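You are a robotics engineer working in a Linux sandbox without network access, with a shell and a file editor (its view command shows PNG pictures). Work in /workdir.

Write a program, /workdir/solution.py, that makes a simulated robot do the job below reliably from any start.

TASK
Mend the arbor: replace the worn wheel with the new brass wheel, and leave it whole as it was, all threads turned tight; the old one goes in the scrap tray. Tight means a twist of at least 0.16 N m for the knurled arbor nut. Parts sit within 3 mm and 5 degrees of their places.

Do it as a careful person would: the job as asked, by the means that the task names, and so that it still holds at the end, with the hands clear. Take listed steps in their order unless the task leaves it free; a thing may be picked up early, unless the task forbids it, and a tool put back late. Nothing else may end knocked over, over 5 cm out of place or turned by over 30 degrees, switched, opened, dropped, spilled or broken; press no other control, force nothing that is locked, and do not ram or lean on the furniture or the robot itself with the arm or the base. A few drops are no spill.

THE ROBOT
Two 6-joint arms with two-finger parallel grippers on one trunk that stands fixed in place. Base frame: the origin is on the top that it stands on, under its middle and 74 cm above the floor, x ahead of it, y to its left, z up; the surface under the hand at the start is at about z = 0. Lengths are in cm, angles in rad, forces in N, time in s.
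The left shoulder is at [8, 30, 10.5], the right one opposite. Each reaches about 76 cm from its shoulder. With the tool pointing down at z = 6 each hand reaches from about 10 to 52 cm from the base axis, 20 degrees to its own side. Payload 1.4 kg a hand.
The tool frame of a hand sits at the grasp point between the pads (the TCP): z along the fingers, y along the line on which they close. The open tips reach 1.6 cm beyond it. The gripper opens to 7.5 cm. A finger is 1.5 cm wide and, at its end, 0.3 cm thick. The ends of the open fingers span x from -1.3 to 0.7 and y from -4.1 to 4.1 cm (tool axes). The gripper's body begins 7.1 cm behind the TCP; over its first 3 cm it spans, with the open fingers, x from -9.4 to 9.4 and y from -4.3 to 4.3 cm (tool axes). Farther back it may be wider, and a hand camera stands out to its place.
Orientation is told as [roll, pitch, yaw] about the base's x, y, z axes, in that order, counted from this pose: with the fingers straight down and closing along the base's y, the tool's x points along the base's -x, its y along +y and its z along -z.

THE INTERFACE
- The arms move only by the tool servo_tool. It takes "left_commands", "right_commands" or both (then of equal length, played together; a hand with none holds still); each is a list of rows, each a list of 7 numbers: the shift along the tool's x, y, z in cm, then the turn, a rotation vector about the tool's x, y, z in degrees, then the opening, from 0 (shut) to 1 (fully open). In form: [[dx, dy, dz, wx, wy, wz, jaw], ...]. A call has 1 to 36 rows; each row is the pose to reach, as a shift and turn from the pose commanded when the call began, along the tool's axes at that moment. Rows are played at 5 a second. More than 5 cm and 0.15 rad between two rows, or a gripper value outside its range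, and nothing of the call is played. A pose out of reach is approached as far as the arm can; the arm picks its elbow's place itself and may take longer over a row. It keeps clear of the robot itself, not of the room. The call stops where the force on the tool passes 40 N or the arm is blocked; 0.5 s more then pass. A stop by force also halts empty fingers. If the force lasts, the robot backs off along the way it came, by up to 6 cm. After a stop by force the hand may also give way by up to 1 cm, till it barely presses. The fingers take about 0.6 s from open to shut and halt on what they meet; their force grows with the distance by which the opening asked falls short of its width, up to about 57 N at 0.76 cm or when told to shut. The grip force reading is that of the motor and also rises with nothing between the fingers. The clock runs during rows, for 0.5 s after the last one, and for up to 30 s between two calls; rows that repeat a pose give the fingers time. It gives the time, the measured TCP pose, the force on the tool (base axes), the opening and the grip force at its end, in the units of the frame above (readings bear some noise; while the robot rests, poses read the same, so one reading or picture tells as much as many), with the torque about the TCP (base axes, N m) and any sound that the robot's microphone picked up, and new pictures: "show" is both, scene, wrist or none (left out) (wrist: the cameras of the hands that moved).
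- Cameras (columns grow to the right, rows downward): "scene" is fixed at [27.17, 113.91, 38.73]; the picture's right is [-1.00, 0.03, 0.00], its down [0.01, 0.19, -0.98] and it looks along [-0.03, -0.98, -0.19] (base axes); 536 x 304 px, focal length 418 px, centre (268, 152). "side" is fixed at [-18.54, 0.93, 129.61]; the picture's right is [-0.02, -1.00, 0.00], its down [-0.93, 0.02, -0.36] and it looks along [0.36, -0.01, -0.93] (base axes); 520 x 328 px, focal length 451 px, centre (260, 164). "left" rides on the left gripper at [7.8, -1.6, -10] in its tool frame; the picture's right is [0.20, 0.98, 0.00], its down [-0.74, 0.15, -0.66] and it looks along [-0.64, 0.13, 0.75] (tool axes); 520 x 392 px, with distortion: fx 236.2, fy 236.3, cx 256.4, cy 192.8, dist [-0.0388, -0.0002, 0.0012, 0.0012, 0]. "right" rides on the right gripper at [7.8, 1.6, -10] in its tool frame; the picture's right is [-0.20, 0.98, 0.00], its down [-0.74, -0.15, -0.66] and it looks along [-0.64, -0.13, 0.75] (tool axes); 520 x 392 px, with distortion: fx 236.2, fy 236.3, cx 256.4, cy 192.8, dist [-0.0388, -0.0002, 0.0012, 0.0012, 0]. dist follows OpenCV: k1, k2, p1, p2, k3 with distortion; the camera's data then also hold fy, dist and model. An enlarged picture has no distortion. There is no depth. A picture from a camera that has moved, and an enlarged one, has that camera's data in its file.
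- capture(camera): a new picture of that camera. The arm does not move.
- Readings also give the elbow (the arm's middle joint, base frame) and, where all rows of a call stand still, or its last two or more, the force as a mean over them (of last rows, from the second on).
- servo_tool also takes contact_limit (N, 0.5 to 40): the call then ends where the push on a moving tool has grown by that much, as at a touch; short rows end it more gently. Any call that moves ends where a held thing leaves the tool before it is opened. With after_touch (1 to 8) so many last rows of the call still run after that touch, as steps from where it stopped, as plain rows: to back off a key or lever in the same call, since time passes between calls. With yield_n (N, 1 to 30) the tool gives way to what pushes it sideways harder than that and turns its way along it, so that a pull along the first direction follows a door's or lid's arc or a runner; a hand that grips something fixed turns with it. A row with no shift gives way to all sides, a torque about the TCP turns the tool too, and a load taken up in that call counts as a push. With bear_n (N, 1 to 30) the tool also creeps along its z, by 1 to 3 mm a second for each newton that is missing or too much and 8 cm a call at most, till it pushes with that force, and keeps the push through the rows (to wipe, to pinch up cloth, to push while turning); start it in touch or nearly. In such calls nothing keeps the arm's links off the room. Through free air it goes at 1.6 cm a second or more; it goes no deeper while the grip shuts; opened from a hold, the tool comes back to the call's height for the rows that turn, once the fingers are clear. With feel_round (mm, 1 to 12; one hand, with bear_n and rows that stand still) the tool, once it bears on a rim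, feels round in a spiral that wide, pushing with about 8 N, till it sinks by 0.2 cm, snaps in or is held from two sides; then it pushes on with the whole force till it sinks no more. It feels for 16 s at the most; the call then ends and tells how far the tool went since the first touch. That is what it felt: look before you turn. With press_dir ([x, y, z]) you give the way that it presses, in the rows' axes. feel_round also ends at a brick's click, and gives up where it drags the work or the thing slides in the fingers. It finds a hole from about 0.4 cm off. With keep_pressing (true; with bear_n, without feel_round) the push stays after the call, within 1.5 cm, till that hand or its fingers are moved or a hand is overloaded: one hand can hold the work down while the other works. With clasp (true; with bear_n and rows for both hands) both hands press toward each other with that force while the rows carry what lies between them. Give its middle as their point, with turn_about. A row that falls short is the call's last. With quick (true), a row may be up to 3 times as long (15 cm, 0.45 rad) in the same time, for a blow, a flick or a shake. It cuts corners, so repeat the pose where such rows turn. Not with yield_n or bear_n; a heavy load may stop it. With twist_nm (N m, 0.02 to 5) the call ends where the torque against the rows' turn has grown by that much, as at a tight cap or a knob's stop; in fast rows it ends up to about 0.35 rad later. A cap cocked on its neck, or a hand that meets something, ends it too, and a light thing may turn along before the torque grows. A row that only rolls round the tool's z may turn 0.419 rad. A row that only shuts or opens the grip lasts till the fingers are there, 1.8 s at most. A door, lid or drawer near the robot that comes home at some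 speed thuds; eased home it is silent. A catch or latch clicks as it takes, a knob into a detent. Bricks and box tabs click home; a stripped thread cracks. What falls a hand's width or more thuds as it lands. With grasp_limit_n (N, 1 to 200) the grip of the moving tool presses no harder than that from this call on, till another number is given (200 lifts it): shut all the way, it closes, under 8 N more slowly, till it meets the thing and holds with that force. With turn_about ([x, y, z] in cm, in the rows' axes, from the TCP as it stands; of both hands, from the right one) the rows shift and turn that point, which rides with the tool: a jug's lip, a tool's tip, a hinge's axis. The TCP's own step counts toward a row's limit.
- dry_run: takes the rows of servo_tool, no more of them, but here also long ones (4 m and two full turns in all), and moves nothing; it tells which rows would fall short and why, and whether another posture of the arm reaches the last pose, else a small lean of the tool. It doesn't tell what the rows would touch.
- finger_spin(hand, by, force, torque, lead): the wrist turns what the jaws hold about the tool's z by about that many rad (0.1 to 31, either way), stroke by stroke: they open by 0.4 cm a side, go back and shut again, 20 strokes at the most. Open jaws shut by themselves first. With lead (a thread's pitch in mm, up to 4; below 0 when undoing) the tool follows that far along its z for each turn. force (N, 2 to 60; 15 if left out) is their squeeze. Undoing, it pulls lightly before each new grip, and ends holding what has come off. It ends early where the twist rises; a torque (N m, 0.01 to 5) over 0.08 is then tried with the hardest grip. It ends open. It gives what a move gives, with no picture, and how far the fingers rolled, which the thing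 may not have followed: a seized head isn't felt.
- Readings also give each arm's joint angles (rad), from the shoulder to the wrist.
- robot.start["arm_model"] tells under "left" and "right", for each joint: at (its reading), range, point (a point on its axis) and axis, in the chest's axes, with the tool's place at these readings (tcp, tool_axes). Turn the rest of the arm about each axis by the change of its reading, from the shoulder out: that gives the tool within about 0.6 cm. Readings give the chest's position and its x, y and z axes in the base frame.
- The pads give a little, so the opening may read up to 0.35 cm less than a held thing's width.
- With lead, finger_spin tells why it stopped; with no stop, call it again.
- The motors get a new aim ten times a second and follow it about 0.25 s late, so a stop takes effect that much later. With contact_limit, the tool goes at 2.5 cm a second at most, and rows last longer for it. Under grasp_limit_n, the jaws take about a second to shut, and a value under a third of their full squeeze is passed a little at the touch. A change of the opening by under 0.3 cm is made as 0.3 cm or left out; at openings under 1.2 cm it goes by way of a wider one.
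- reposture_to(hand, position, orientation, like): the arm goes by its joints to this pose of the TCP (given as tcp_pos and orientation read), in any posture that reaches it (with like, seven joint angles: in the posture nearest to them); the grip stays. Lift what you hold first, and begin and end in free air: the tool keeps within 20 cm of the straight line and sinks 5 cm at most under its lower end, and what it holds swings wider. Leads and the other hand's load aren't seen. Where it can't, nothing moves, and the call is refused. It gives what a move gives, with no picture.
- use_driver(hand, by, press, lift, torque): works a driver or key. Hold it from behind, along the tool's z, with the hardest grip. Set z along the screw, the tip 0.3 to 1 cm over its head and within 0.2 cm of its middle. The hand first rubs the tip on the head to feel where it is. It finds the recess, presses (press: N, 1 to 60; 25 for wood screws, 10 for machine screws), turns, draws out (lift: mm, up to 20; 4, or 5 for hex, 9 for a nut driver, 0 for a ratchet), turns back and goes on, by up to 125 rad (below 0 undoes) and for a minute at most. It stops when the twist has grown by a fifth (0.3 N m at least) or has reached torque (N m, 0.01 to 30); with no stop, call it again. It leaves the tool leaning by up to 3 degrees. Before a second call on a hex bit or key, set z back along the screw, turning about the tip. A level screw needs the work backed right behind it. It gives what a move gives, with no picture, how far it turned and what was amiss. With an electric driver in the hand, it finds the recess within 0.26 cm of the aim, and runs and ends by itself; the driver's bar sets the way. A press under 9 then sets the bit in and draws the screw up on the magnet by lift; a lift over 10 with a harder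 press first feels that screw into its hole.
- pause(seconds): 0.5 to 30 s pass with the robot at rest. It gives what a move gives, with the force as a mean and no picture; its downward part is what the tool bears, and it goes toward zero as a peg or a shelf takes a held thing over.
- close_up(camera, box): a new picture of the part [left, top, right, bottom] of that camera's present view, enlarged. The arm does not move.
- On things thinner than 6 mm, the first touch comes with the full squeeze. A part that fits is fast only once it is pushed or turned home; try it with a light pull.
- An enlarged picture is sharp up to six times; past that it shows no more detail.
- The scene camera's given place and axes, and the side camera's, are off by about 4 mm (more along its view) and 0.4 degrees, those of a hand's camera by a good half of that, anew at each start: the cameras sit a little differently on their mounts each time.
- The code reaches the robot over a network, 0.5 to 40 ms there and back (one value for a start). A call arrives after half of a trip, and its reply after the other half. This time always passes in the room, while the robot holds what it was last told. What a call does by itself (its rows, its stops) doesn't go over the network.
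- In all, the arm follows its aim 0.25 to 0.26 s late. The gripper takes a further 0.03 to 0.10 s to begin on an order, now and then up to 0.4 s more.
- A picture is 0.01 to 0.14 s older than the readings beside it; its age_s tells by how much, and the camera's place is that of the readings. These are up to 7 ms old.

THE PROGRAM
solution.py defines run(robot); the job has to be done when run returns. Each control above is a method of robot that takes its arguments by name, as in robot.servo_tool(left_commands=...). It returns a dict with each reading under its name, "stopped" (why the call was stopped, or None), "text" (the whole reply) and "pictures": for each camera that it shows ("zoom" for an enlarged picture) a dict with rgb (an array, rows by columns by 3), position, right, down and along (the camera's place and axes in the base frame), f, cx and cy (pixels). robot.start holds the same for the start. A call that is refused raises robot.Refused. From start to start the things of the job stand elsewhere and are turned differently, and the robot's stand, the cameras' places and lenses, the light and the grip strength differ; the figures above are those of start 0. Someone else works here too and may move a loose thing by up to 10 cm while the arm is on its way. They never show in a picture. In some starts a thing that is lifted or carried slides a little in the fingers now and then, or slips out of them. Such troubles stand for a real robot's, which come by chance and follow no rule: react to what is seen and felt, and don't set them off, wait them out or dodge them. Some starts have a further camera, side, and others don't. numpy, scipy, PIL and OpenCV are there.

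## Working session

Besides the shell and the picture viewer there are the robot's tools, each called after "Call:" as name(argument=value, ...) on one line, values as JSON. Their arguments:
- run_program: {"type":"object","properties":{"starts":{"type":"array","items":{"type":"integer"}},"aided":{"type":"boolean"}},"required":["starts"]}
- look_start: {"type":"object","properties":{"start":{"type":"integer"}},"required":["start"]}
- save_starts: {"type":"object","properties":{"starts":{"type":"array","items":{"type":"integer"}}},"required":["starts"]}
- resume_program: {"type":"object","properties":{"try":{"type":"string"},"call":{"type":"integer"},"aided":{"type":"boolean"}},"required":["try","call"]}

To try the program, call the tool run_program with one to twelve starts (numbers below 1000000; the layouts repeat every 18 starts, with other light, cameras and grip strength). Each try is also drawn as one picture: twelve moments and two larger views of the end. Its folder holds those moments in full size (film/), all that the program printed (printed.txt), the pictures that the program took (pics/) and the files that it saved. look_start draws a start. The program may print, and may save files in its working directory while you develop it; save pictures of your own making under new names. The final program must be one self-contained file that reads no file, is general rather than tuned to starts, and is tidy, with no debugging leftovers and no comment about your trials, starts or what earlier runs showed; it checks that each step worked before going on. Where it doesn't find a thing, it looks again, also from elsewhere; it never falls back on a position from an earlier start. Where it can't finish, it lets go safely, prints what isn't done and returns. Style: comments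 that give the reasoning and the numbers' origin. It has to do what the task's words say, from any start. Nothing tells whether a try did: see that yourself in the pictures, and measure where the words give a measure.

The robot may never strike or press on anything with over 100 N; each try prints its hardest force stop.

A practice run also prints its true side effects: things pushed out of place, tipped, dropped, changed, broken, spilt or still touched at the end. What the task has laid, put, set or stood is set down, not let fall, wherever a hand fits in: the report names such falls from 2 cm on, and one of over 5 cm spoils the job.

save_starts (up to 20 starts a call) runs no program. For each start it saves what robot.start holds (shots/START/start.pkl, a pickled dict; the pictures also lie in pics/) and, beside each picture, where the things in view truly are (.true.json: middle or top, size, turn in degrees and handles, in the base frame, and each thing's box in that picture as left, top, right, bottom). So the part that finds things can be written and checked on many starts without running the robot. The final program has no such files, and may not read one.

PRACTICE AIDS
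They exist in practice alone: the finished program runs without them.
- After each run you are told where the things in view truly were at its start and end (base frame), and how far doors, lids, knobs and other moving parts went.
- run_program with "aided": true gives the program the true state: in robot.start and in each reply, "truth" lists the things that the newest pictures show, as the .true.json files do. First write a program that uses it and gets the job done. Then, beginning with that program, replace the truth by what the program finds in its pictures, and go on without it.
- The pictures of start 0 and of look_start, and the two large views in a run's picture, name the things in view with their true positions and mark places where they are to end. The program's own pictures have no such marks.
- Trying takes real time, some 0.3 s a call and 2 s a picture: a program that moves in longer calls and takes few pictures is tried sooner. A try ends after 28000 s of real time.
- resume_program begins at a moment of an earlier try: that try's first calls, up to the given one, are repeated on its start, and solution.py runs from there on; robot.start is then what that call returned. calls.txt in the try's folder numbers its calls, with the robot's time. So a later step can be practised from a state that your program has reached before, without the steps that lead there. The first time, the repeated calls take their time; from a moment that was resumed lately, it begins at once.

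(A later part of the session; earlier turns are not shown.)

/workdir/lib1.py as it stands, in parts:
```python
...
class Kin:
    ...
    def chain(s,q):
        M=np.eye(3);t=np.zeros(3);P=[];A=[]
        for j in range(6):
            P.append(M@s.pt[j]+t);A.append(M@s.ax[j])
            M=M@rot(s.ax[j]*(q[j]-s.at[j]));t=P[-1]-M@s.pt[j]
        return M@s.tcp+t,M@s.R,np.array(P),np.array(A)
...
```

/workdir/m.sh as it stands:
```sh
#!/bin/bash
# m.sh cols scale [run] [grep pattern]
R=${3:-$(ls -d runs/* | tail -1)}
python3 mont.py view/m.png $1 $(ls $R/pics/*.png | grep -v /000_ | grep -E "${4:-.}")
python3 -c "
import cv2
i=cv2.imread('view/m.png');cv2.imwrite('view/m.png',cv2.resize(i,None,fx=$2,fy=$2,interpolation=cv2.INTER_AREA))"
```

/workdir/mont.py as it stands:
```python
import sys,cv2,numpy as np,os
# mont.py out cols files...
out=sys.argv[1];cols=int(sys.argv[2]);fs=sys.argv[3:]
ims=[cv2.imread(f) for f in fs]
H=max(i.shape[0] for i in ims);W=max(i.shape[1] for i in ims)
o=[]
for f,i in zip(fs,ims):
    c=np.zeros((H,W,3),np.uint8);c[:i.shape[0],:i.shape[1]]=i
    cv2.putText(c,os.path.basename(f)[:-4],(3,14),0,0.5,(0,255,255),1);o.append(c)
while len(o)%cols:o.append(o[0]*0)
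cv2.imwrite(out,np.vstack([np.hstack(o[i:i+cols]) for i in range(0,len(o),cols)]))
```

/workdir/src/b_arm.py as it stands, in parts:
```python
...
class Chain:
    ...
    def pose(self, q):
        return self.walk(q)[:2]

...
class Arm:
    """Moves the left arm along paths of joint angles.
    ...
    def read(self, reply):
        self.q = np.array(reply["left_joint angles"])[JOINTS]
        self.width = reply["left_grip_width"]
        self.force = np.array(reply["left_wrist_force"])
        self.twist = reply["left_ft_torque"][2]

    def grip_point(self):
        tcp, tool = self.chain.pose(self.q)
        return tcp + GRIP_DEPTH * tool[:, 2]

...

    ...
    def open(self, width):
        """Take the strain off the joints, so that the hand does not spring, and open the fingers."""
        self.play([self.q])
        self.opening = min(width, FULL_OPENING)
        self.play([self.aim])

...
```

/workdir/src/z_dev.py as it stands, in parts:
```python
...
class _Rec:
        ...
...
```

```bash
        From then on, positions count from the true table top and the arbor stands upright.
        """
        arm, views, outward = self.arm, [], (place - self.foot) / length(place - self.foot)
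        for back, spin, pitch in [(7, 0, 12), (1, 45, 10), (1, 90, 10), (1, 0, 22),
                                  (1, -45, 10), (1, -90, 10), (3, 0, 6), (0, 0, 12)]:
            self.fly(place - back * outward, spin, pitch, height=18)
            views.append(self.look(*AHEAD))
        middles = []
        for picture in views:
            blobs, count = ndimage.label(picture.masks["purple"])
            if not count:
                return False
            blob = np.argwhere(blobs == 1 + np.argmax(np.bincount(blobs.ravel())[1:]))
            middles.append(cv2.minEnclosingCircle(blob[:, ::-1].astype(np.float32))[0])

        # Unknowns: five joint zeros, the stand's tilt and height, the camera's shift and turn, the
        # arbor's x, y and turn, and last each view's backlash. The first joint's zero only turns
        # the whole picture of the world, so it need not be known.
        def model(x):
            return (arm.nominal.corrected(np.r_[0, x[:5]], x[5:7], x[7]),
                    (self.mount[0] + x[8:11], turn(x[11:14]) @ self.mount[1]), np.r_[x[14:16], 0], turn(x[16] * UP))

        def from_arbor(x):
            chain, mount, arbor, axes = model(x)
            slacks = x[17:].reshape(-1, 6) if len(x) > 17 else np.zeros(len(views))
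            cameras = [self.camera(picture.q + slack, chain, mount) for picture, slack in zip(views, slacks)]
            return [(axes.T @ (eye - arbor), axes.T @ turned) for eye, turned in cameras], mount

        def cameras(x):
            each, mount = from_arbor(x)
            return [camera for one in each for camera in (one, one, one, mount, mount)]

        def rough_misfit(x):
            seen = [p.pixels((DISC.seat + DISC.height / 2) * UP, camera) for p, camera in zip(views, from_arbor(x)[0])]
            return np.r_[np.subtract(seen, middles).ravel() / 2, (x - guess) / doubt]

        guess = np.r_[np.zeros(14), place[:2], 0]
        doubt = np.r_[0.02, 0.02, 0.04, 0.04, 0.06, 0.015, 0.015, 0.7, [0.3] * 3, [0.004] * 3, 5, 5, 3]
        x = least_squares(rough_misfit, guess, x_scale=doubt).x
        corners = np.vstack([PLATE * [share, share, 1] for share in (0.7, 0.8, 0.9)])
        each = from_arbor(x)[0]
        x[16] = max(np.radians(range(-90, 90, 3)), key=lambda angle: sum(
            sample(p.masks["green"], p.pixels(corners @ turn(angle * UP).T, camera), 0).sum()
            for p, camera in zip(views, each)))
        outlines = [Outline(p, body, p.masks[colour]) for p in views for body, colour in (
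            (DISC.bodies[0] + DISC.seat * UP, "purple"), (PLATE, "green"), (NUT.bodies[0] + NUT.seat * UP, "yellow"),
            (fingertip(arm.width, 1), "finger"), (fingertip(arm.width, -1), "finger"))]
        x = fit_outlines(outlines, cameras, guess, doubt, (16, 8), x)[0]
        zeros = np.zeros(6 * len(views))
        x, shares = fit_outlines(outlines, cameras, np.r_[guess, zeros], np.r_[doubt, zeros + SLACK], (8, 4, 2),
                                 np.r_[x, zeros])
        LOG('cal', np.degrees(x[:7]), x[7:11], x[14:17], shares.reshape(-1, 5).mean(0))
        if shares.reshape(-1, 5)[:, :3].mean(0).min() < 0.3:  # about 0.6 of each is in plain view
            return False
        arm.chain, self.mount, self.arbor, self.arbor_axes = model(x)
        self.views = [self.prepare(picture) for picture in self.views + views]
        return True

    def look_at_arbor(self):
        """A picture placed by the arbor's foot, and how far the grip is from where it is read."""
        picture = self.look(*AHEAD)

        def cameras(slack):
            eye, axes = self.camera(picture.q + slack)
            return [(self.arbor_axes.T @ (eye - self.arbor), self.arbor_axes.T @ axes)]

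        slack, share = fit_outlines([Outline(picture, PLATE, picture.masks["green"])], cameras,
                             np.zeros(6), np.full(6, SLACK), (5, 2))
        picture.eye, picture.axes = self.camera(picture.q + slack)
        off = self.arm.chain.pose(picture.q + slack)[0] - self.arm.chain.pose(picture.q)[0]
        LOG('   plate', (slack * 1e3).round(), share, off)
        return picture, off

    def seen_clear(self, points):
        """For each point, whether some picture saw bare table through it."""
        return np.max([picture.shows("wood", points) for picture in self.views], 0) > 0.5

    def crowding(self, q, opening):
        """A cost for the hand at these angles being near the arbor or in space not seen to be clear."""
        tcp, tool = self.arm.chain.pose(q)
        points = tcp + hand_points(opening) @ tool.T
        # The wheels stand out 2.8 cm and the foot's block 3.6; 2 cm more of room costs nothing.
        gaps = length(points[:, :2] - self.arbor[:2]) - np.where(points[:, 2] < 5, 3.6, 2.8)
        gaps = np.maximum(gaps, points[:, 2] - SHAFT_TOP)
        return 4 * max(0, 2 - gaps.min()) ** 2 + 3 * np.mean(~self.seen_clear(points))

    def approaches(self, point, opening, pitch, spins=range(-105, 106, 15)):
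        """The ways down to a grip at this point, as (cost, spin, joint angles on the way)."""
        chain, ways = self.arm.chain, []
        for spin in spins:
            low, near = chain.reach(point, spin, pitch), chain.reach(point + 4 * UP, spin, pitch)
            if low is None or near is None:
                continue
            high = chain.reach_leaning(np.r_[point[:2], TRAVEL], spin, pitch)
            if high is not None:
                path = [high, (high + near) / 2, near, low]
                ways.append((sum(self.crowding(q, opening) for q in path[1:]) + abs(spin) / 90, spin, path))
        return sorted(ways, key=lambda way: way[0])

    def choose_attitude(self, point, opening, pitches):
        """The least of these pitches, and the best spin, at which the hand gets to a point."""
        for pitch in pitches:
            for cost, spin, path in self.approaches(point, opening, pitch):
                if cost < 30 and self.arm.allows(path):  # at 30 the hand would graze the arbor
                    LOG('  attitude', point, spin, pitch, round(cost, 1))
                    return spin, pitch
        raise Mishap("the hand finds no way to %s" % np.round(point, 1))

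    def bare_spot(self, part, pitch):
        """A spot near the arbor with room for a part and the fingers, and the spin to get there."""
        spots = TABLE[::6, ::6].reshape(-1, 3)
        from_foot, from_arbor = length(spots - self.foot), length(spots - self.arbor)
        spots = spots[(from_foot > 21) & (from_foot < 43) & (from_arbor > 12) & (from_arbor < 35)]
        room = lathe(*[(radius, 0) for radius in np.linspace(0.5, part.radius + 2.5, 5)])[::3]
        spots = spots[self.seen_clear(spots[:, None] + room).all(1)]
        for name, place in self.places.items():
            if name != part.name:
                spots = spots[length(spots - place) > part.radius + 5.5]
        options = []
        for spot in sorted(spots, key=lambda spot: length(spot - self.arbor))[:40]:
            for cost, spin, path in self.approaches(spot + part.hold * UP, 2 * part.radius + 2, pitch, (-40, 0, 40))[:1]:
                options.append((cost + length(spot - self.arbor) / 4, spot, spin, path))
        for cost, spot, spin, path in sorted(options, key=lambda option: option[0]):
            if self.arm.allows(path):
                LOG('  spot', spot, spin, round(cost, 1), len(spots))
                return spot, spin
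        raise Mishap("no bare spot for the " + part.name)

    def tray_in(self, pictures):
        """The tray's middle and axes from the picture that shows most of it, or None."""
        patches = []
        for picture in pictures:
            blobs, count = ndimage.label(picture.shows("red", TABLE + 1.5 * UP) > 0.5)
            patches += [(TABLE[blobs == 1 + np.argmax(np.bincount(blobs.ravel())[1:])], picture)] if count else []
        patch, picture = max(patches, key=lambda each: len(each[0]), default=([], None))
        if len(patch) * CELL ** 2 < 50:  # of its 120 square cm
            return None

        def cameras(x):
            return [(turn(-x[2] * UP) @ (picture.eye - np.r_[x[:2], 0]), turn(-x[2] * UP) @ picture.axes)]

        middle, _, angle = cv2.minAreaRect(patch[:, :2].astype(np.float32))
        fits = [fit_outlines([Outline(picture, TRAY, picture.masks["red"])], cameras,
                             np.r_[middle, np.radians(angle + quarter)], np.array([3, 3, 0.5]), (20, 8, 3))
                for quarter in (0, 90)]
        x, share = max(fits, key=lambda fit: fit[1][0])
        LOG('  tray', x, [f[1] for f in fits], len(patch) * CELL ** 2)
        return (np.r_[x[:2], 0], turn(x[2] * UP)) if share[0] > 0.25 else None

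    def find_tray(self):
        for wide in (None, False, True):
            if wide is not None:
                self.survey(wide)
            tray = self.tray_in(self.views)
            if tray is not None:
                return tray
        raise GiveUp("the scrap tray was not found")

    def candidates(self, part):
        """Places where a loose part may lie: the last known one, then those that new looks show."""
        last = self.places.get(part.name)
        if last is not None:
            yield last
        for wide in ([None] if last is None else []) + [False, True]:
            if wide is not None:
                self.survey(wide)
            found = [place for place in sightings(self.views, part)
                     if all(length(place - decoy) > 2 for decoy in self.decoys.get(part.name, []))]
            LOG('  sightings', part.name, found)
            yield from [place for place in found if 15 < length(place - self.foot) < 58][:3]


EOF
cat > src/e_job.py <<'EOF'
# ---------------------------------------------------------------- the job

FIRM = 45  # grip with which a part does not swivel when it meets the shaft


class Mender:
    """The steps of the job. Each may be begun again after a mishap, since it first looks what is done."""

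    def __init__(self, robot):
        self.arm = Arm(robot)
        self.bench = Bench(self.arm)
        self.pitch = PITCH  # the pitch at which what is in the hand lies level
        self.tight_height = None  # of the nut as it was found

    def holds(self, part):
        """The pads give, so the opening reads up to 0.35 cm under the part's width."""
        return self.arm.opening == 0 and -0.5 < self.arm.width - 2 * part.radius < 0.25

    def grip(self, part, force=FIRM):
        self.arm.close(force)
        if not self.holds(part):
            raise Mishap("the fingers closed to %.1f cm, not on the %s" % (self.arm.width, part.name))

    def over_shaft(self, z, spin=0):
        return self.arm.chain.reach(self.bench.arbor + z * UP, spin, self.pitch)

    def height_on_shaft(self, part):
        """Look from above: the height of the part's underside, or None if it is not on the shaft."""
        bench = self.bench
        bench.fly(bench.arbor)
        self.arm.open(FULL_OPENING)
        picture = bench.look_at_arbor()[0]
        heights = np.arange(part.seat, SHAFT_TOP, 0.3)
        likenesses = [likeness(picture, part, bench.arbor + z * UP) for z in heights]
        fits = [fit_part(picture, part, bench.arbor + z * UP, np.eye(3), [0.03, 0.03, 0.5, 0.003, 0.003], 0.2)
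                for z, like in zip(heights, likenesses) if like > max(0.5, max(likenesses) - 0.15)]
        LOG('  shaft', part.name, np.array(likenesses)[:6], [(round(f[0][2], 2), round(f[2], 2)) for f in fits], TRUTH(part))
        SAVE('shaft', picture, part, bench)
        return max(fits, key=lambda fit: fit[2])[0][2] if fits else None

    # ------------------------------------------------------------ the nut

    def stroke_limit(self):
        """How far the hand can swing each way round the nut, in degrees."""
        top = NUT.seat + THREAD_LENGTH + NUT.hold + 0.45
        for limit in range(85, 20, -5):
            ends = [self.over_shaft(top, spin) for spin in (-limit, 0, limit)]
            if all(q is not None for q in ends) and self.arm.allows(ends):
                return limit
        raise GiveUp("the hand cannot turn at the nut")

    def swing(self, z, first, last, **options):
        """Turn the hand about the shaft. The fingers are off the wrist's axis, so the whole arm moves."""
        spins = np.linspace(first, last, int(abs(last - first) / 7.5) + 2)[1:]
        self.arm.glide([self.over_shaft(z, spin) for spin in spins], **options)

    def straddle_nut(self, z, spin):
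        self.pitch = PITCH
        self.arm.open(2 * NUT.radius + 1.6)
        self.arm.line(self.over_shaft(z))
        self.swing(z, 0, spin)

    def undo_nut(self, height):
        """Unscrew stroke by stroke, till the nut follows a light pull. It ends in the fingers."""
        arm, limit = self.arm, self.stroke_limit()
        lead = THREAD_PITCH * 2 * limit / 360
        self.straddle_nut(height + NUT.hold, -limit)
        for stroke in range(int(THREAD_LENGTH / lead) + 6):
            arm.settle(self.over_shaft(height + NUT.hold, -limit), within=0.15, nudges=2)
            self.grip(NUT, FIRM if stroke < 2 else 25)  # only breaking it loose takes a firm grip
            height = min(height + lead, NUT.seat + THREAD_LENGTH)
            self.swing(height + NUT.hold, -limit, limit)
            LOG('  undo', stroke, arm.twist, arm.force, arm.width, TRUTH(NUT, self))
            if height > NUT.seat + THREAD_LENGTH - 2 * lead:
                before = arm.grip_point()[2]
                arm.shift(0.4 * UP)  # some 4 N on a nut that is still on the thread
                LOG('  pull', round(arm.grip_point()[2] - before, 2), arm.force)
                if arm.grip_point()[2] - before > 0.22:
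                    return self.grip(NUT)
            arm.open(2 * NUT.radius + 1.6)
            self.swing(height + NUT.hold, limit, -limit)
        raise Mishap("the nut did not come off")

    def run_nut_down(self, height):
        """Screw the nut on, from in the fingers or from above, till it takes the tightening twist."""
        arm, limit = self.arm, self.stroke_limit()
        lead = THREAD_PITCH * 2 * limit / 360
        if self.holds(NUT):
            self.swing(arm.grip_point()[2] - 0.2, 0, limit)  # backwards first, to find the thread's start
        else:
            self.straddle_nut(height + NUT.hold, limit)
        for stroke in range(int(THREAD_LENGTH / lead) + 6):
            if not self.holds(NUT):
                arm.settle(self.over_shaft(height + NUT.hold, limit), within=0.15, nudges=2)
            self.grip(NUT, 35)  # the pads slip at about 0.5 N m, which spares the thread
            height = max(height - lead, NUT.seat)
            press = 0.25 if stroke < 3 else 0  # some 3 N help the thread to catch
            try:
                self.swing(arm.grip_point()[2] - lead - press, limit, -limit, twist_nm=0.2)
                stiff = False
            except Mishap as e:
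                LOG('  ', e)
                stiff = True
            LOG('  down', stroke, arm.twist, arm.force, arm.width, TRUTH(NUT, self))
            arm.open(2 * NUT.radius + 1.6)
            if stiff:
                arm.forget_aim()
                if self.tighten(height + NUT.hold):
                    return
            self.swing(height + NUT.hold, arm.attitude()[0], limit)
        raise Mishap("the nut did not come tight")

    def tighten(self, z):
        """Turn on in small steps till the twist reads 0.42 N m; whether it got there.

        Up to 0.15 N m of that reading is the wrist's friction, which leaves well over the 0.16 asked.
        """
        arm, spin = self.arm, 45
        self.swing(z, arm.attitude()[0], spin)
        arm.settle(self.over_shaft(z, spin))
        self.grip(NUT, 38)
        tight = False
        while spin > -45 and not tight:
            self.swing(z, spin, spin - 2.5)
            spin, tight = spin - 2.5, arm.twist >= 0.42
            LOG('   tighten', spin, arm.twist, arm.force, ((arm.aim - arm.q) * 1e3).round())
        arm.open(2 * NUT.radius + 1.6)
        return tight

    # ------------------------------------------------------------ taking and laying

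    def lift_off(self, part, height, pitch):
        """Take the top part off the shaft."""
        arm = self.arm
        if part is NUT:
            self.undo_nut(height)
        else:
            self.pitch = pitch
            self.bench.fly(self.bench.arbor, 0, pitch)
            arm.open(2 * part.radius + 1.9)
            arm.line(self.over_shaft(height + part.hold))
            arm.settle(self.over_shaft(height + part.hold))
            self.grip(part)
        self.slide_to(SHAFT_TOP + 0.7 + part.hold)
        LOG('  lifted', part.name, arm.width, TRUTH(part, self))
        if not self.holds(part):
            raise Mishap("the %s slipped" % part.name)

    def slide_to(self, z):
        """Move the grip along the shaft to this height, in stages, so that a jam builds little force."""
        arm = self.arm
        start, (tcp, tool) = arm.grip_point()[2], arm.chain.pose(arm.q)
        for rise in np.linspace(0, z - start, int(abs(z - start) / 1.6) + 2)[1:]:
            arm.line(arm.chain.solve(tcp + rise * UP, tool, arm.q), step=0.3)
            LOG('    slide', arm.chain.pose(arm.q)[0] - tcp - rise * UP, arm.force)
            if abs(arm.grip_point()[2] - start - rise) > 1.0:
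                raise Mishap("a part jammed on the shaft")

    def lay_down(self, part):
        """Lay the held part on a bare spot, after a last look that it still is bare."""
        arm, bench = self.arm, self.bench
        spot, spin = bench.bare_spot(part, self.pitch)
        bench.fly(spot, spin, self.pitch)
        arm.line(arm.chain.reach_leaning(spot + 11 * UP, spin, self.pitch), step=1.5)
        room = spot + lathe(*[(radius, 0) for radius in np.linspace(0.5, part.radius + 1, 4)])
        bare = bench.look().shows("wood", room).mean()
        LOG('  bare', bare)
        if bare < 0.85:
            bench.survey()
            raise Mishap("the spot for the %s is no longer bare" % part.name)
        self.set_down(part, spot, spin, 1.6)
        bench.places[part.name] = spot

    def set_down(self, part, place, spin, release):
        """Lower the held part till it bears with a few newtons, open by `release` cm and rise."""
        arm = self.arm
        for above, step in ((4, 1.5), (1, 1), (-0.4, 0.25)):
            arm.line(arm.chain.reach_leaning(place + (part.hold + above) * UP, spin, self.pitch), step)
        LOG('  set', part.name, arm.grip_point() - place - part.hold * UP, arm.force, TRUTH(part, self))
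        if not self.holds(part):
            raise Mishap("the %s slipped" % part.name)
        arm.open(arm.width + release)
        arm.line(arm.chain.reach_leaning(arm.grip_point() + 4 * UP, spin, self.pitch))

    def look_close(self, part, place):
        """Hover over a place, follow the part if it has moved, and measure it: place and spin, or None."""
        arm, bench = self.arm, self.bench
        for _ in range(3):
            spin, self.pitch = bench.choose_attitude(place + part.hold * UP, 2 * part.radius + 1.9, (PITCH, 18, 26))
            bench.fly(place, spin, self.pitch)
            arm.open(2 * part.radius + 1.9)
            arm.line(arm.chain.reach(place + (part.hold + 4) * UP, spin, self.pitch), step=1.5)
            picture = bench.look((260, 110), 2)
            found = sightings([picture], part) or sightings([bench.look()], part)
            found = [at for at in found if all(length(at - decoy) > 2 for decoy in bench.decoys.get(part.name, []))]
            SAVE('table', picture, part, bench)
            if not found:
                return None
            seen = min(found, key=lambda at: length(at - place))
            if length((seen - place)[:2]) < 1.5:
                exact, axis, share = fit_part(picture, part, seen, np.eye(3), [1, 1, 0.15, 0.005, 0.005], 0.7)
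                LOG('  close', part.name, place, seen, exact, axis, round(share, 2), TRUTH(part))
                return (exact, spin) if share > 0.3 else None
            place = seen
        return None

    def pick_up(self, part):
        """Find a loose part and take it."""
        arm = self.arm
        for candidate in self.bench.candidates(part):
            found = self.look_close(part, candidate)
            if found is not None:
                break
        else:
            raise GiveUp("the %s was not found" % part.name)
        place, spin = found
        self.bench.places[part.name] = place * [1, 1, 0]
        goals = [arm.chain.reach(place + (part.hold + above) * UP, spin, self.pitch) for above in (2, 0)]
        arm.line(goals[0])
        arm.line(goals[1], step=0.35)
        arm.settle(goals[1], within=0.1)
        self.grip(part)
        LOG('  gripped', arm.grip_point() - place - part.hold * UP, arm.force, arm.width)
        arm.line(goals[0])
        if not self.holds(part):
            raise Mishap("the %s slipped" % part.name)
        del self.bench.places[part.name]

    # ------------------------------------------------------------ onto the shaft

    def see_held(self, part):
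        """Where the held part's underside is from the shaft's tip, and the part's tilt in degrees."""
        arm = self.arm
        picture, off = self.bench.look_at_arbor()
        axes = turn(arm.chain.bearing(self.bench.arbor) * UP)
        guess = arm.grip_point() + off - part.hold * UP
        place, axis, share = fit_part(picture, part, guess, axes, [0.25, 0.25, 0.15, 0.02, 0.05], 0.9)
        LOG('   held', part.name, 'in hand', axes.T @ (place - guess), 'at', place - self.bench.arbor, np.degrees(axes.T @ axis)[:2], round(share, 2), TRUTH(part, rel=True))
        SAVE('held', picture, part, self.bench, guess, axes)
        if share < 0.25:
            raise Mishap("the %s lies askew in the fingers" % part.name)
        return place - self.bench.arbor - SHAFT_TOP * UP, np.degrees(np.arccos(axis[2]))

    def thread_on(self, part):
        """Bring the held part's bore over the shaft's tip and push it on by a few millimetres.

        The tip's chamfer catches the bore from 2 mm off. Should the part land on the tip all the
        same, the places 2 mm round the aim are tried.
        """
        arm = self.arm
        self.bench.fly(self.bench.arbor, 0, self.pitch)
        arm.line(self.over_shaft(SHAFT_TOP + part.hold + 0.9), step=0.4)
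        for aside in [np.zeros(3)] * 2 + list(ring(0.2, 0, 6)):
            for nudge in range(5):
                place, tilt = self.see_held(part)
                miss = (aside - place) * [1, 1, 0]
                if length(miss) < 0.06 + 0.015 * nudge or nudge == 4:
                    break
                arm.shift(miss + (0.45 - place[2]) * UP, settle=True)
            before = arm.grip_point()[2]
            arm.shift(miss - (place[2] + 0.9) * UP)  # at most some 9 N on the tip
            depth = before - arm.grip_point()[2] - place[2]
            LOG('  push', aside, round(depth, 2), arm.force, TRUTH(part, self, rel=True))
            if depth > (0.25 if part is NUT else 0.4):  # the nut stops on its thread, 0.4 cm down
                return depth
            arm.shift((depth + 0.6) * UP)
        raise Mishap("the %s would not go onto the shaft" % part.name)

    # ------------------------------------------------------------ the steps

    def get(self, part, pitch=PITCH):
        """Have in the fingers a part that is to leave the arbor, wherever it is by now."""
        if not self.holds(part):
            height = self.height_on_shaft(part)
            if part is NUT and self.tight_height is None:
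                self.tight_height = height
            if height is None:
                self.pick_up(part)
            else:
                self.lift_off(part, height, pitch)

    def park(self, part):
        self.get(part)
        self.lay_down(part)

    def scrap(self, part):
        """Lay a part in the tray. A far tray takes more pitch, so it is gripped at that pitch."""
        arm, bench = self.arm, self.bench
        down = (TRAY_FLOOR + part.hold) * UP
        middle, axes = bench.find_tray()
        pitch = next((p for p in range(PITCH, 30, 3) if arm.chain.reach(middle + down + 4 * UP, 20, p) is not None), 30)
        self.get(part, pitch)
        for _ in range(4):
            ways = bench.approaches(middle + down, 2 * part.radius + 1, self.pitch, range(-45, 46, 15))
            spin = next((spin for _, spin, path in ways if arm.allows(path)), 0)
            bench.fly(middle, spin, self.pitch)
            arm.line(arm.chain.reach_leaning(middle + 11 * UP, spin, self.pitch), step=1.5)
            tray = bench.tray_in([bench.look()])
            if tray is None:
                bench.survey()
                tray = bench.find_tray()
            elif length(tray[0] - middle) < 2:
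                break
            middle = tray[0]
        else:
            raise Mishap("the tray is not where it was seen")
        self.set_down(part, tray[0] + TRAY_FLOOR * UP, spin, 1.0)
        picture = bench.look(*AHEAD)
        SAVE('tray', picture, part, bench)
        found = sightings([picture], part)
        LOG('  in tray', found, tray[0])
        if not any(length(place - tray[0]) < 3.5 for place in found):
            raise Mishap("the %s is not seen in the tray" % part.name)

    def mount(self, part):
        """Slide a part down the shaft to its seat, and see that it sits there."""
        arm = self.arm
        if not self.holds(part):
            lying = part.name in self.bench.places
            height = None if lying else self.height_on_shaft(part)
            if height is None:
                self.pick_up(part)
            elif height < part.seat + 0.3:
                return
            else:
                self.lift_off(part, height, PITCH)
        depth = self.thread_on(part)
        self.slide_to(arm.grip_point()[2] + depth - SHAFT_TOP + part.seat - 0.3)
        arm.open(2 * part.radius + 1.9)
        height = self.height_on_shaft(part)
        if height is None or height > part.seat + 0.3:
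            raise Mishap("the %s is not on its seat" % part.name)

    def fasten(self, part):
        """Screw the nut on, and see that it is tight as far down as it was before."""
        height = None if self.holds(part) or part.name in self.bench.places else self.height_on_shaft(part)
        if height is None:
            if not self.holds(part):
                self.pick_up(part)
            self.thread_on(part)
            height = part.seat + THREAD_LENGTH
        self.run_nut_down(height)
        height = self.height_on_shaft(part)
        if height is None:
            raise Mishap("the nut is not on the shaft")
        if height > self.tight_height + 0.2:
            self.park(part)
            raise Mishap("the nut came tight too high up")

    def recover(self, part):
        """Get back to a known state: a part that is still well held stays in the fingers."""
        arm = self.arm
        if not self.holds(part):
            arm.open(max(arm.width, 2 * part.radius) + 1)
        arm.forget_aim()

    def attempt(self, step, part):
        for _ in range(6):
            try:
                return step(part)
            except (Mishap, self.arm.robot.Refused) as mishap:
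                print("Trying again with the %s: %s" % (part.name, mishap))
                MISHAP()
                self.recover(part)
        raise GiveUp("too many mishaps with the " + part.name)


def run(robot):
    mender = Mender(robot)
    bench = mender.bench
    steps = [(mender.park, part) for part in (NUT, FLANGE, DISC, SPACER)] + [(mender.scrap, WORN)]
    steps += [(mender.mount, part) for part in (BRASS, SPACER, DISC, FLANGE)] + [(mender.fasten, NUT)]
    bench.find_arbor()
    bench.places[BRASS.name] = next(bench.candidates(BRASS))
    for step, part in steps:
        LOG('==', step.__name__, part.name)
        mender.attempt(step, part)
    bench.fly(bench.foot + [25, 0, 0], height=20)
EOF
python3 - <<'EOF'
s=open('/workdir/src/b_arm.py').read()
s=s.replace('''    def rows(self, path):''','''    def attitude(self):
        """The hand's present spin and pitch."""
        tool = self.chain.pose(self.q)[1]
        closing = turn(-self.chain.bearing(self.grip_point()) * UP) @ tool[:, 1]
        return np.degrees([np.arctan2(-closing[0], closing[1]), np.arcsin(-tool[2, 0])])

    def rows(self, path):''')
s=s.replace('''    def open(self, width):''','''    def shift(self, step, settle=False):
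        """A short, fine move from where the hand is, at spin 0.

        The first joint has 2 mm of backlash at the hand, so the wrist's roll makes the sideways
        part instead: the grip is only 4.4 cm off its axis.
        """
        tcp, _, points, axes = self.chain.walk(self.q)
        grip = self.grip_point()
        q = self.q.copy()
        q[5] += (step @ axes[1]) / (np.cross(axes[5], grip - points[5]) @ axes[1])
        rolled, tool = self.chain.pose(q)
        goal = self.chain.solve(grip + step - GRIP_DEPTH * tool[:, 2], tool, q)
        self.line(goal, step=0.15)
        if settle:
            self.settle(goal, within=0.06, nudges=2)

    def open(self, width):''').replace("tcp, _, points, axes = self.chain.walk(self.q)\n        grip","points, axes = self.chain.walk(self.q)[2:]\n        grip").replace("rolled, tool = self.chain.pose(q)","tool = self.chain.pose(q)[1]")
open('/workdir/src/b_arm.py','w').write(s)
EOF
cat > src/z_dev.py <<'EOF'


# ---- dev only
import pickle, traceback
np.set_printoptions(precision=2, suppress=True, linewidth=250, legacy='1.25')
_S = dict(n=0, t=0, truth=None, saves=[], mish=0, arbor=None)
_NAMES = {'nut': 'knurled arbor nut', 'flange': 'arbor flange', 'spacer': 'arbor spacer'}
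class _Rec:
    def __init__(s, rb): s.rb = rb; s.start = rb.start; s.Refused = rb.Refused
    def __getattr__(s, k):
        def f(**kw):
            _S['n'] += 1
            r = getattr(s.rb, k)(**kw); _S['t'] = r.get('time_s', _S['t'])
            if r.get('truth'):
                _S['truth'] = r['truth']
                for t in r['truth']:
                    if t['name'] in ('steel wire wheel', 'stripping disc') and _S['arbor'] is None: _S['arbor'] = np.array(t['centre']) * [1, 1, 0]
            for l in r['text'].split('\n'):
                if 'sound' in l or 'heard' in l or 'microphone' in l: LOG('SOUND', l)
            return r
        return f
def LOG(*a): print('%d/%ds' % (_S['n'], _S['t']), *a)
def TRUTH(part, m=None, rel=False):
    if not _S['truth']: return ''
    T = [t for t in _S['truth'] if t['name'] == _NAMES.get(part.name, part.name)]
    T = [t for t in T if not (length((t['centre'] - _S['arbor'])[:2]) < .5 and t['centre'][2] < 8)]
    return ' '.join('T%s y%d t%d' % (np.array(t['centre']) - (_S['arbor'] if rel else 0) - part.height / 2 * UP, t['yaw'], t['tilt']) for t in T)
_init = Picture.__init__
def _init2(s, shot, q): _init(s, shot, q); s.shot = shot
Picture.__init__ = _init2
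def SAVE(tag, p, part, bench, *more):
    _S['saves'].append(dict(tag=tag, n=_S['n'], shot=p.shot, q=p.q, eye=p.eye, axes=p.axes, part=part.name, wood=bench.wood, arbor=bench.arbor, more=more, truth=TRUTH(part, rel=True)))
def MISHAP():
    _S['mish'] += 1; LOG(traceback.format_exc(limit=-3).count('x') and [f.name for f in traceback.extract_tb(__import__('sys').exc_info()[2])])
    if _S['mish'] > MAXMISHAP: raise SystemError('dev stop')
_run = run
def run(robot):
    try: _run(_Rec(robot))
    finally:
        pickle.dump(_S['saves'], open('saves.pkl', 'wb'))
EOF
cat > build.sh <<'EOF'
#!/bin/bash
cd /workdir; cat src/[a-e]_*.py src/z_dev.py > solution.py; echo "MAXMISHAP=${1:-2}" >> solution.py; python3 -m py_compile solution.py
EOF
chmod +x build.sh; ./build.sh 1
```

```text
(no output)
```

Call:
run_program(starts=[0], aided=true)

```text
start 0: the program crashed; ended at 487 s after 252 calls; force stops 0; side effects: ab stand is still touched; ab worn wheel is still touched; picture: runs/013_start0/film.png
truly, at the start (base frame, cm): steel wire wheel middle [26.5, 5.0, 6.5], turned -90.0 degrees; arbor spacer middle [26.5, 5.0, 7.7], turned -90.0 degrees; brass wheel middle [26.8, 19.8, 0.6], turned 10.0 degrees; stripping disc middle [26.5, 5.0, 11.4], turned -90.0 degrees; arbor flange middle [26.5, 5.0, 12.5], turned -90.0 degrees; knurled arbor nut middle [26.5, 5.0, 13.8], turned -90.0 degrees; worn wheel middle [26.5, 5.0, 8.9], turned -90.0 degrees; scrap top [31.8, -14.0, 0.4], turned -107.0 degrees; pedal body middle [35.5, 30.5, 3.9], turned -90.0 degrees; pedal dust cap middle [27.5, 28.2, 1.1], turned -90.0 degrees; knurled axle nut middle [27.5, 34.5, 0.6], turned -90.0 degrees; scrap tray middle [31.8, -14.0, 1.4], turned -107.0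 degrees; small green bearing middle [21.0, 34.5, 1.7], turned -90.0 degrees; large red bearing middle [21.0, 40.0, 1.7], turned -90.0 degrees; pedal reflector middle [21.0, 45.6, 3.7], turned -90.0 degrees; pedal leaflet middle [57.4, 51.0, 13.3], turned -90.0 degrees
truly, at the end (base frame, cm): steel wire wheel middle [26.5, 5.0, 6.5], turned -90.0 degrees; arbor spacer middle [26.5, 5.0, 7.7], turned -90.0 degrees; brass wheel middle [26.8, 19.8, 0.6], turned 10.0 degrees; arbor spacer middle [26.5, 5.0, 10.1], turned -85.0 degrees; stripping disc middle [33.9, 16.3, 0.7], turned -61.0 degrees; arbor flange middle [18.9, -4.2, 0.5], turned -106.0 degrees; knurled arbor nut middle [14.5, 3.2, 0.9], turned -53.0 degrees; worn wheel middle [26.5, 5.0, 8.9], turned -88.0 degrees; scrap top [31.8, -14.0, 0.4], turned -107.0 degrees; scrap tray middle [31.8, -14.0, 1.4], turned -107.0 degrees; arbor leaflet middle [53.7, 1.6, 13.3], turned -94.0 degrees; pedal dust cap middle [27.5, 28.2, 1.1], turned -90.0 degrees; pedal body middle [35.5, 30.5, 3.9], turned -90.0 degrees; knurled axle nut middle [27.5, 34.5, 0.6], turned -90.0 degrees; small green bearing middle [21.0, 34.5, 1.7], turned -90.0 degrees; large red bearing middle [21.0, 40.0, 1.7], turned -90.0 degrees
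14.45] y-86 t0
202/414s   spot [18.5 -5.   0. ] 0 3.5 155
206/420s   bare 1.0
209/426s   set flange [-0.1   0.3   0.36] [ 0.3 -3.7 10.9] T[18.9  -4.2   0.05] y-106 t0
212/430s == park stripping disc
217/436s    plate [ 1.  3.  1. -1. -1. -0.] [0.62] [-0.   -0.05 -0.11]
217/436s   shaft stripping disc [0.84 0.84 0.73 0.6  0.54 0.49] [(10.73, 0.67), (10.73, 0.67), (11.61, 0.46)] T[26.5   5.   10.75] y-86 t0
226/448s     slide [-0.    0.   -0.13] [-2.7  3.6 -3.8]
227/450s     slide [-0.02  0.03 -0.25] [-3.2  2.8 -3.6]
228/452s     slide [-0.01  0.02 -0.09] [-3.2  3.8 -4.1]
228/452s   lifted stripping disc 5.44 T[26.5   5.   14.95] y-87 t0
229/452s   spot [33.5 16.   0. ] 0 4.7 72
233/459s   bare 1.0
236/465s   set stripping disc [-0.28  0.17  0.08] [ 1.8 -0.2  9.8] T[33.9  16.3   0.35] y-62 t1
239/469s == park spacer
244/475s    plate [-0.  2.  1. -1. -0.  0.] [0.62] [ 0.01 -0.02 -0.09]
244/475s   shaft spacer [0.81 0.79 0.78 0.76 0.76 0.65] [(9.46, 0.76), (9.47, 0.74), (9.48, 0.74), (10.51, 0.73), (10.51, 0.73)] T[26.5  5.   9.5] y-86 t0
Trying again with the spacer: the fingers closed to 0.3 cm, not on the spacer
252/487s 0
Traceback (most recent call last):
  File "solution.py", line 1110, in attempt
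    return step(part)
  File "solution.py", line 1033, in park
    self.get(part)
    ~~~~~~~~^^^^^^
  File "solution.py", line 1030, in get
    self.lift_off(part, height, pitch)
    ~~~~~~~~~~~~~^^^^^^^^^^^^^^^^^^^^^
  File "solution.py", line 893, in lift_off
    self.grip(part)
    ~~~~~~~~~^^^^^^
  File "solution.py", line 772, in grip
    raise Mishap("the fingers closed to %.1f cm, not on the %s" % (self.arm.width, part.name))
<run_path>.Mishap: the fingers closed to 0.3 cm, not on the spacer

During handling of the above exception, another exception occurred:

Traceback (most recent call last):
  File "solution.py", line 1166, in run
    try: _run(_Rec(robot))
         ~~~~^^^^^^^^^^^^^
  File "solution.py", line 1127, in run
    mender.attempt(step, part)
    ~~~~~~~~~~~~~~^^^^^^^^^^^^
  File "solution.py", line 1113, in attempt
    MISHAP()
    ~~~~~~^^
  File "solution.py", line 1163, in MISHAP
    if _S['mish'] > MAXMISHAP: raise SystemError('dev stop')
                               ^^^^^^^^^^^^^^^^^^^^^^^^^^^^^
SystemError: dev stop
```

```bash
cd /workdir && head -62 runs/013_start0/printed.txt | cut -c1-220
```

```text
33/32s cal [-0.49  0.41  1.37 -1.17 -1.34 -0.25 -0.25] [ 0.05 -0.05 -0.23 -0.06] [25.79  5.04 -0.01] [0.76 0.67 0.86 0.61 0.61]
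33/32s   sightings brass wheel [array([26., 20.,  0.])]
33/32s == park nut
37/41s    plate [ 1.  2.  0. -2. -1.  1.] [0.61] [-0.01 -0.06 -0.06]
37/41s   shaft nut [1.   1.   0.79 0.47 0.35] [(12.9, 0.93), (12.9, 0.93)] T[26.5   5.   12.95] y-90 t0
44/55s   undo 0 -0.08 [-0.7  2.9  0.3] 3.04 T[26.5   5.   13.05] y78 t0
50/70s   undo 1 -0.09 [-1.7  2.2 -0.1] 3.08 T[26.5   5.   13.15] y-112 t0
55/84s   undo 2 -0.06 [-1.9  2.3  0. ] 3.12 T[26.5   5.   13.15] y56 t0
60/99s   undo 3 -0.12 [-1.6  1.9 -0.2] 3.04 T[26.5   5.   13.25] y-134 t0
65/114s   undo 4 -0.09 [-2.4  2.8 -0.2] 3.12 T[26.5   5.   13.35] y35 t0
70/128s   undo 5 -0.12 [-2.   1.6 -0.1] 3.12 T[26.5   5.   13.45] y-157 t0
75/143s   undo 6 -0.1 [-3.5  3.1 -0.1] 3.08 T[26.5   5.   13.45] y13 t0
80/157s   undo 7 -0.02 [-2.5  3.4  0.1] 3.12 T[26.5   5.   13.55] y-178 t0
85/172s   undo 8 -0.06 [-1.9  3.  -0.1] 3.08 T[26.5   5.   13.65] y-11 t0
92/189s   undo 9 -0.06 [-2.2  3.6 -4.6] 3.12 T[26.5   5.   13.65] y159 t0
97/203s   undo 10 -0.08 [-3.1  4.9  0.7] 3.12 T[26.5   5.   13.75] y-32 t0
102/218s   undo 11 -0.07 [-2.1  1.9  0.3] 3.08 T[26.5   5.   13.85] y138 t0
103/220s   pull -0.04 [-4.3  4.4  0.4]
110/236s   undo 12 -0.04 [-2.9  4.1  0.4] 3.12 T[26.5   5.   13.95] y-52 t0
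111/238s   pull 0.17 [-3.4  4.1 -4. ]
116/252s   undo 13 -0.04 [-3.2  2.7  0. ] 3.12 T[26.5   5.   13.95] y114 t1
117/254s   pull 0.17 [-3.2  3.6 -3.7]
124/271s   undo 14 -0.03 [-3.3  3.8 -0.2] 3.08 T[26.5   5.   13.85] y-76 t1
125/272s   pull 0.14 [-2.7  3.6  0.4]
130/287s   undo 15 -0.05 [-1.6  0.9  0. ] 3.12 T[26.5   5.   13.85] y94 t1
131/288s   pull 0.14 [-2.3  3.4 -0.7]
138/305s   undo 16 0.01 [-2.2  2.7  0.3] 3.12 T[26.5   5.   13.95] y-97 t1
139/307s   pull 0.08 [-2.3  3.7  0.1]
145/322s   undo 17 -0.07 [-3.2  3.5 -4.4] 3.08 T[26.5   5.   14.05] y74 t1
146/324s   pull 0.03 [-3.1  4.  -4.1]
Trying again with the nut: the nut did not come off
149/331s 0
157/339s    plate [-0.  3.  1. -1. -0.  0.] [0.62] [ 0.02 -0.02 -0.11]
157/339s   shaft nut [1.   0.97 1.   1.   1.  ] [(12.54, 0.49), (13.32, 0.37), (13.82, 0.96), (13.82, 0.96), (13.82, 0.96)] T[26.5   5.   13.85] y76 t0
164/354s   undo 0 -0.01 [-2.   1.4 -0.4] 3.12 T[26.5   5.   13.95] y-116 t1
165/356s   pull 0.04 [-3.8  4.  -0.6]
172/372s   undo 1 -0.07 [-1.   2.7  0.8] 3.08 T[26.5   5.   13.85] y54 t1
173/374s   pull 0.23 [-3.4  4.2 -3. ]
175/376s     slide [ 0.05 -0.06 -0.28] [-2.4  4.1 -4.7]
175/376s   lifted nut 3.08 T[26.6   4.9  14.75] y54 t1
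176/376s   spot [14.   2.5  0. ] 0 3.0 194
180/385s   bare 1.0
183/390s   set nut [-0.23  0.74 -0.02] [0.6 2.  6.9] T[14.5   3.2   0.05] y-53 t1
186/394s == park flange
191/400s    plate [ 1.  2.  0. -2. -1.  1.] [0.6] [-0.01 -0.07 -0.06]
191/400s   shaft flange [0.97 0.99 0.78 0.59 0.49 0.42] [(12.08, 0.84), (12.11, 0.81)] T[26.5   5.   12.05] y-90 t0
200/412s     slide [-0.03  0.04 -0.14] [-3.3  3.7 -3.7]
201/414s     slide [ 0.03 -0.02 -0.3 ] [-1.   3.8 -2.1]
201/414s   lifted flange 3.04 T[26.6   4.9  14.45] y-86 t0
202/414s   spot [18.5 -5.   0. ] 0 3.5 155
206/420s   bare 1.0
209/426s   set flange [-0.1   0.3   0.36] [ 0.3 -3.7 10.9] T[18.9  -4.2   0.05] y-106 t0
212/430s == park stripping disc
217/436s    plate [ 1.  3.  1. -1. -1. -0.] [0.62] [-0.   -0.05 -0.11]
217/436s   shaft stripping disc [0.84 0.84 0.73 0.6  0.54 0.49] [(10.73, 0.67), (10.73, 0.67), (11.61, 0.46)] T[26.5   5.   10.75] y-86 t0
226/448s     slide [-0.    0.   -0.13] [-2.7  3.6 -3.8]
227/450s     slide [-0.02  0.03 -0.25] [-3.2  2.8 -3.6]
228/452s     slide [-0.01  0.02 -0.09] [-3.2  3.8 -4.1]
228/452s   lifted stripping disc 5.44 T[26.5   5.   14.95] y-87 t0
229/452s   spot [33.5 16.   0. ] 0 4.7 72
233/459s   bare 1.0
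236/465s   set stripping disc [-0.28  0.17  0.08] [ 1.8 -0.2  9.8] T[33.9  16.3   0.35] y-62 t1
```

View /workdir/runs/013_start0/film.png

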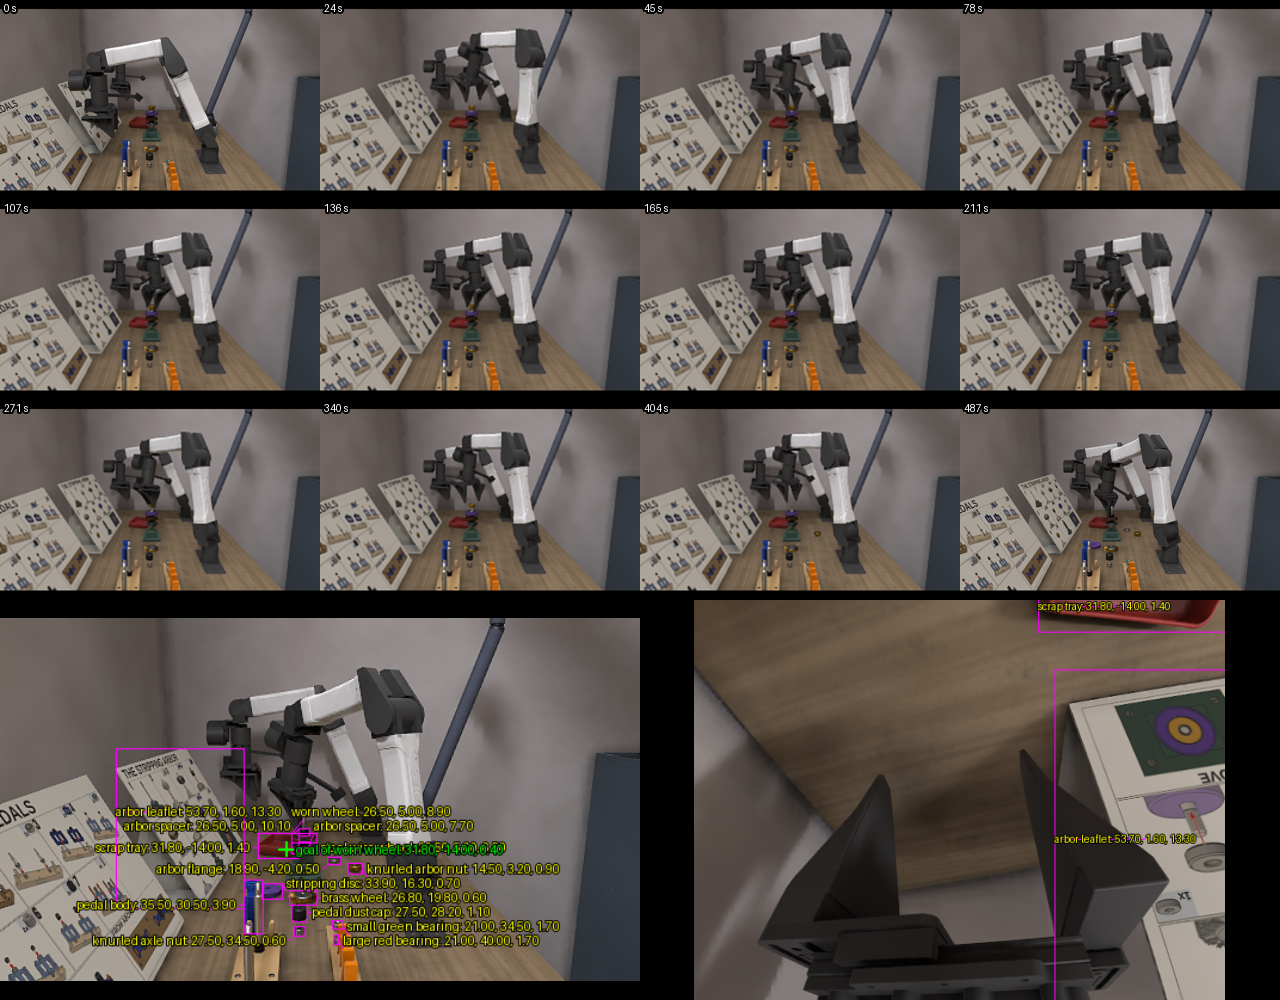

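```bash
cd /workdir && ls runs/013_start0; tail -9 runs/013_start0/calls.txt | cut -c1-300; ./m.sh 4 0.6 runs/013_start0 '(15[0-9]|1[6-9][0-9]|2[0-9][0-9])_zoom'
```

```text
calls.txt
film
film.png
pics
printed.txt
saves.pkl
solution.py
244 475.0 s close_up
245 476.2 s servo_tool
246 476.9 s servo_tool
247 478.4 s servo_tool
248 482.0 s servo_tool
249 483.1 s servo_tool
250 484.2 s servo_tool
251 485.4 s servo_tool
252 487.1 s servo_tool
```

View /workdir/view/m.png

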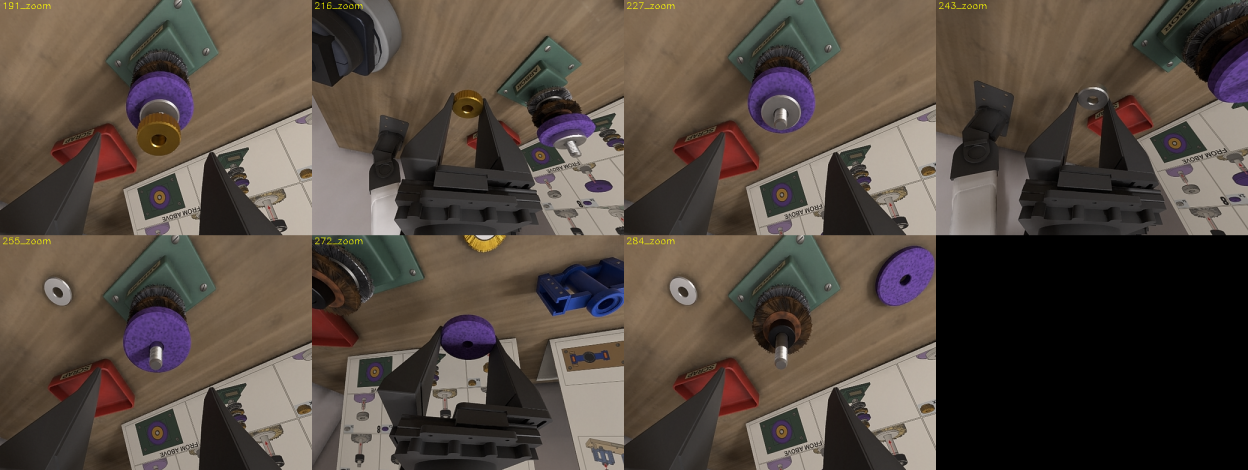

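```bash
cd /workdir && python3 - <<'EOF'
s=open('src/z_dev.py').read()
s=s.replace("_run = run\n","""_play = Arm.play
_TR = []
def _play2(s, path, **kw):
    try: _play(s, path, **kw)
    finally: _TR.append('%d %.1f %s g%s cmd-g%s lag%s F%s T%.2f w%.2f %s' % (_S['n'], _S['t'], '<'.join(f.name for f in traceback.extract_stack()[-2:-5:-1]), s.grip_point(), s.chain.pose(s.aim)[0] - s.chain.pose(s.q)[0], ((s.aim - s.q) * 1e3).round().astype(int), s.force, s.twist, s.width, s.attitude().round()))
Arm.play = _play2
_run = run
""").replace("        pickle.dump(","        open('trace.txt', 'w').write('\\n'.join(_TR))\n        pickle.dump(")
open('src/z_dev.py','w').write(s)
EOF
./build.sh 1; ls runs/013_start0/film
```

```text
00_0s.png
01_24s.png
02_45s.png
03_78s.png
04_107s.png
05_136s.png
06_165s.png
07_211s.png
08_271s.png
09_340s.png
10_404s.png
11_487s.png
```

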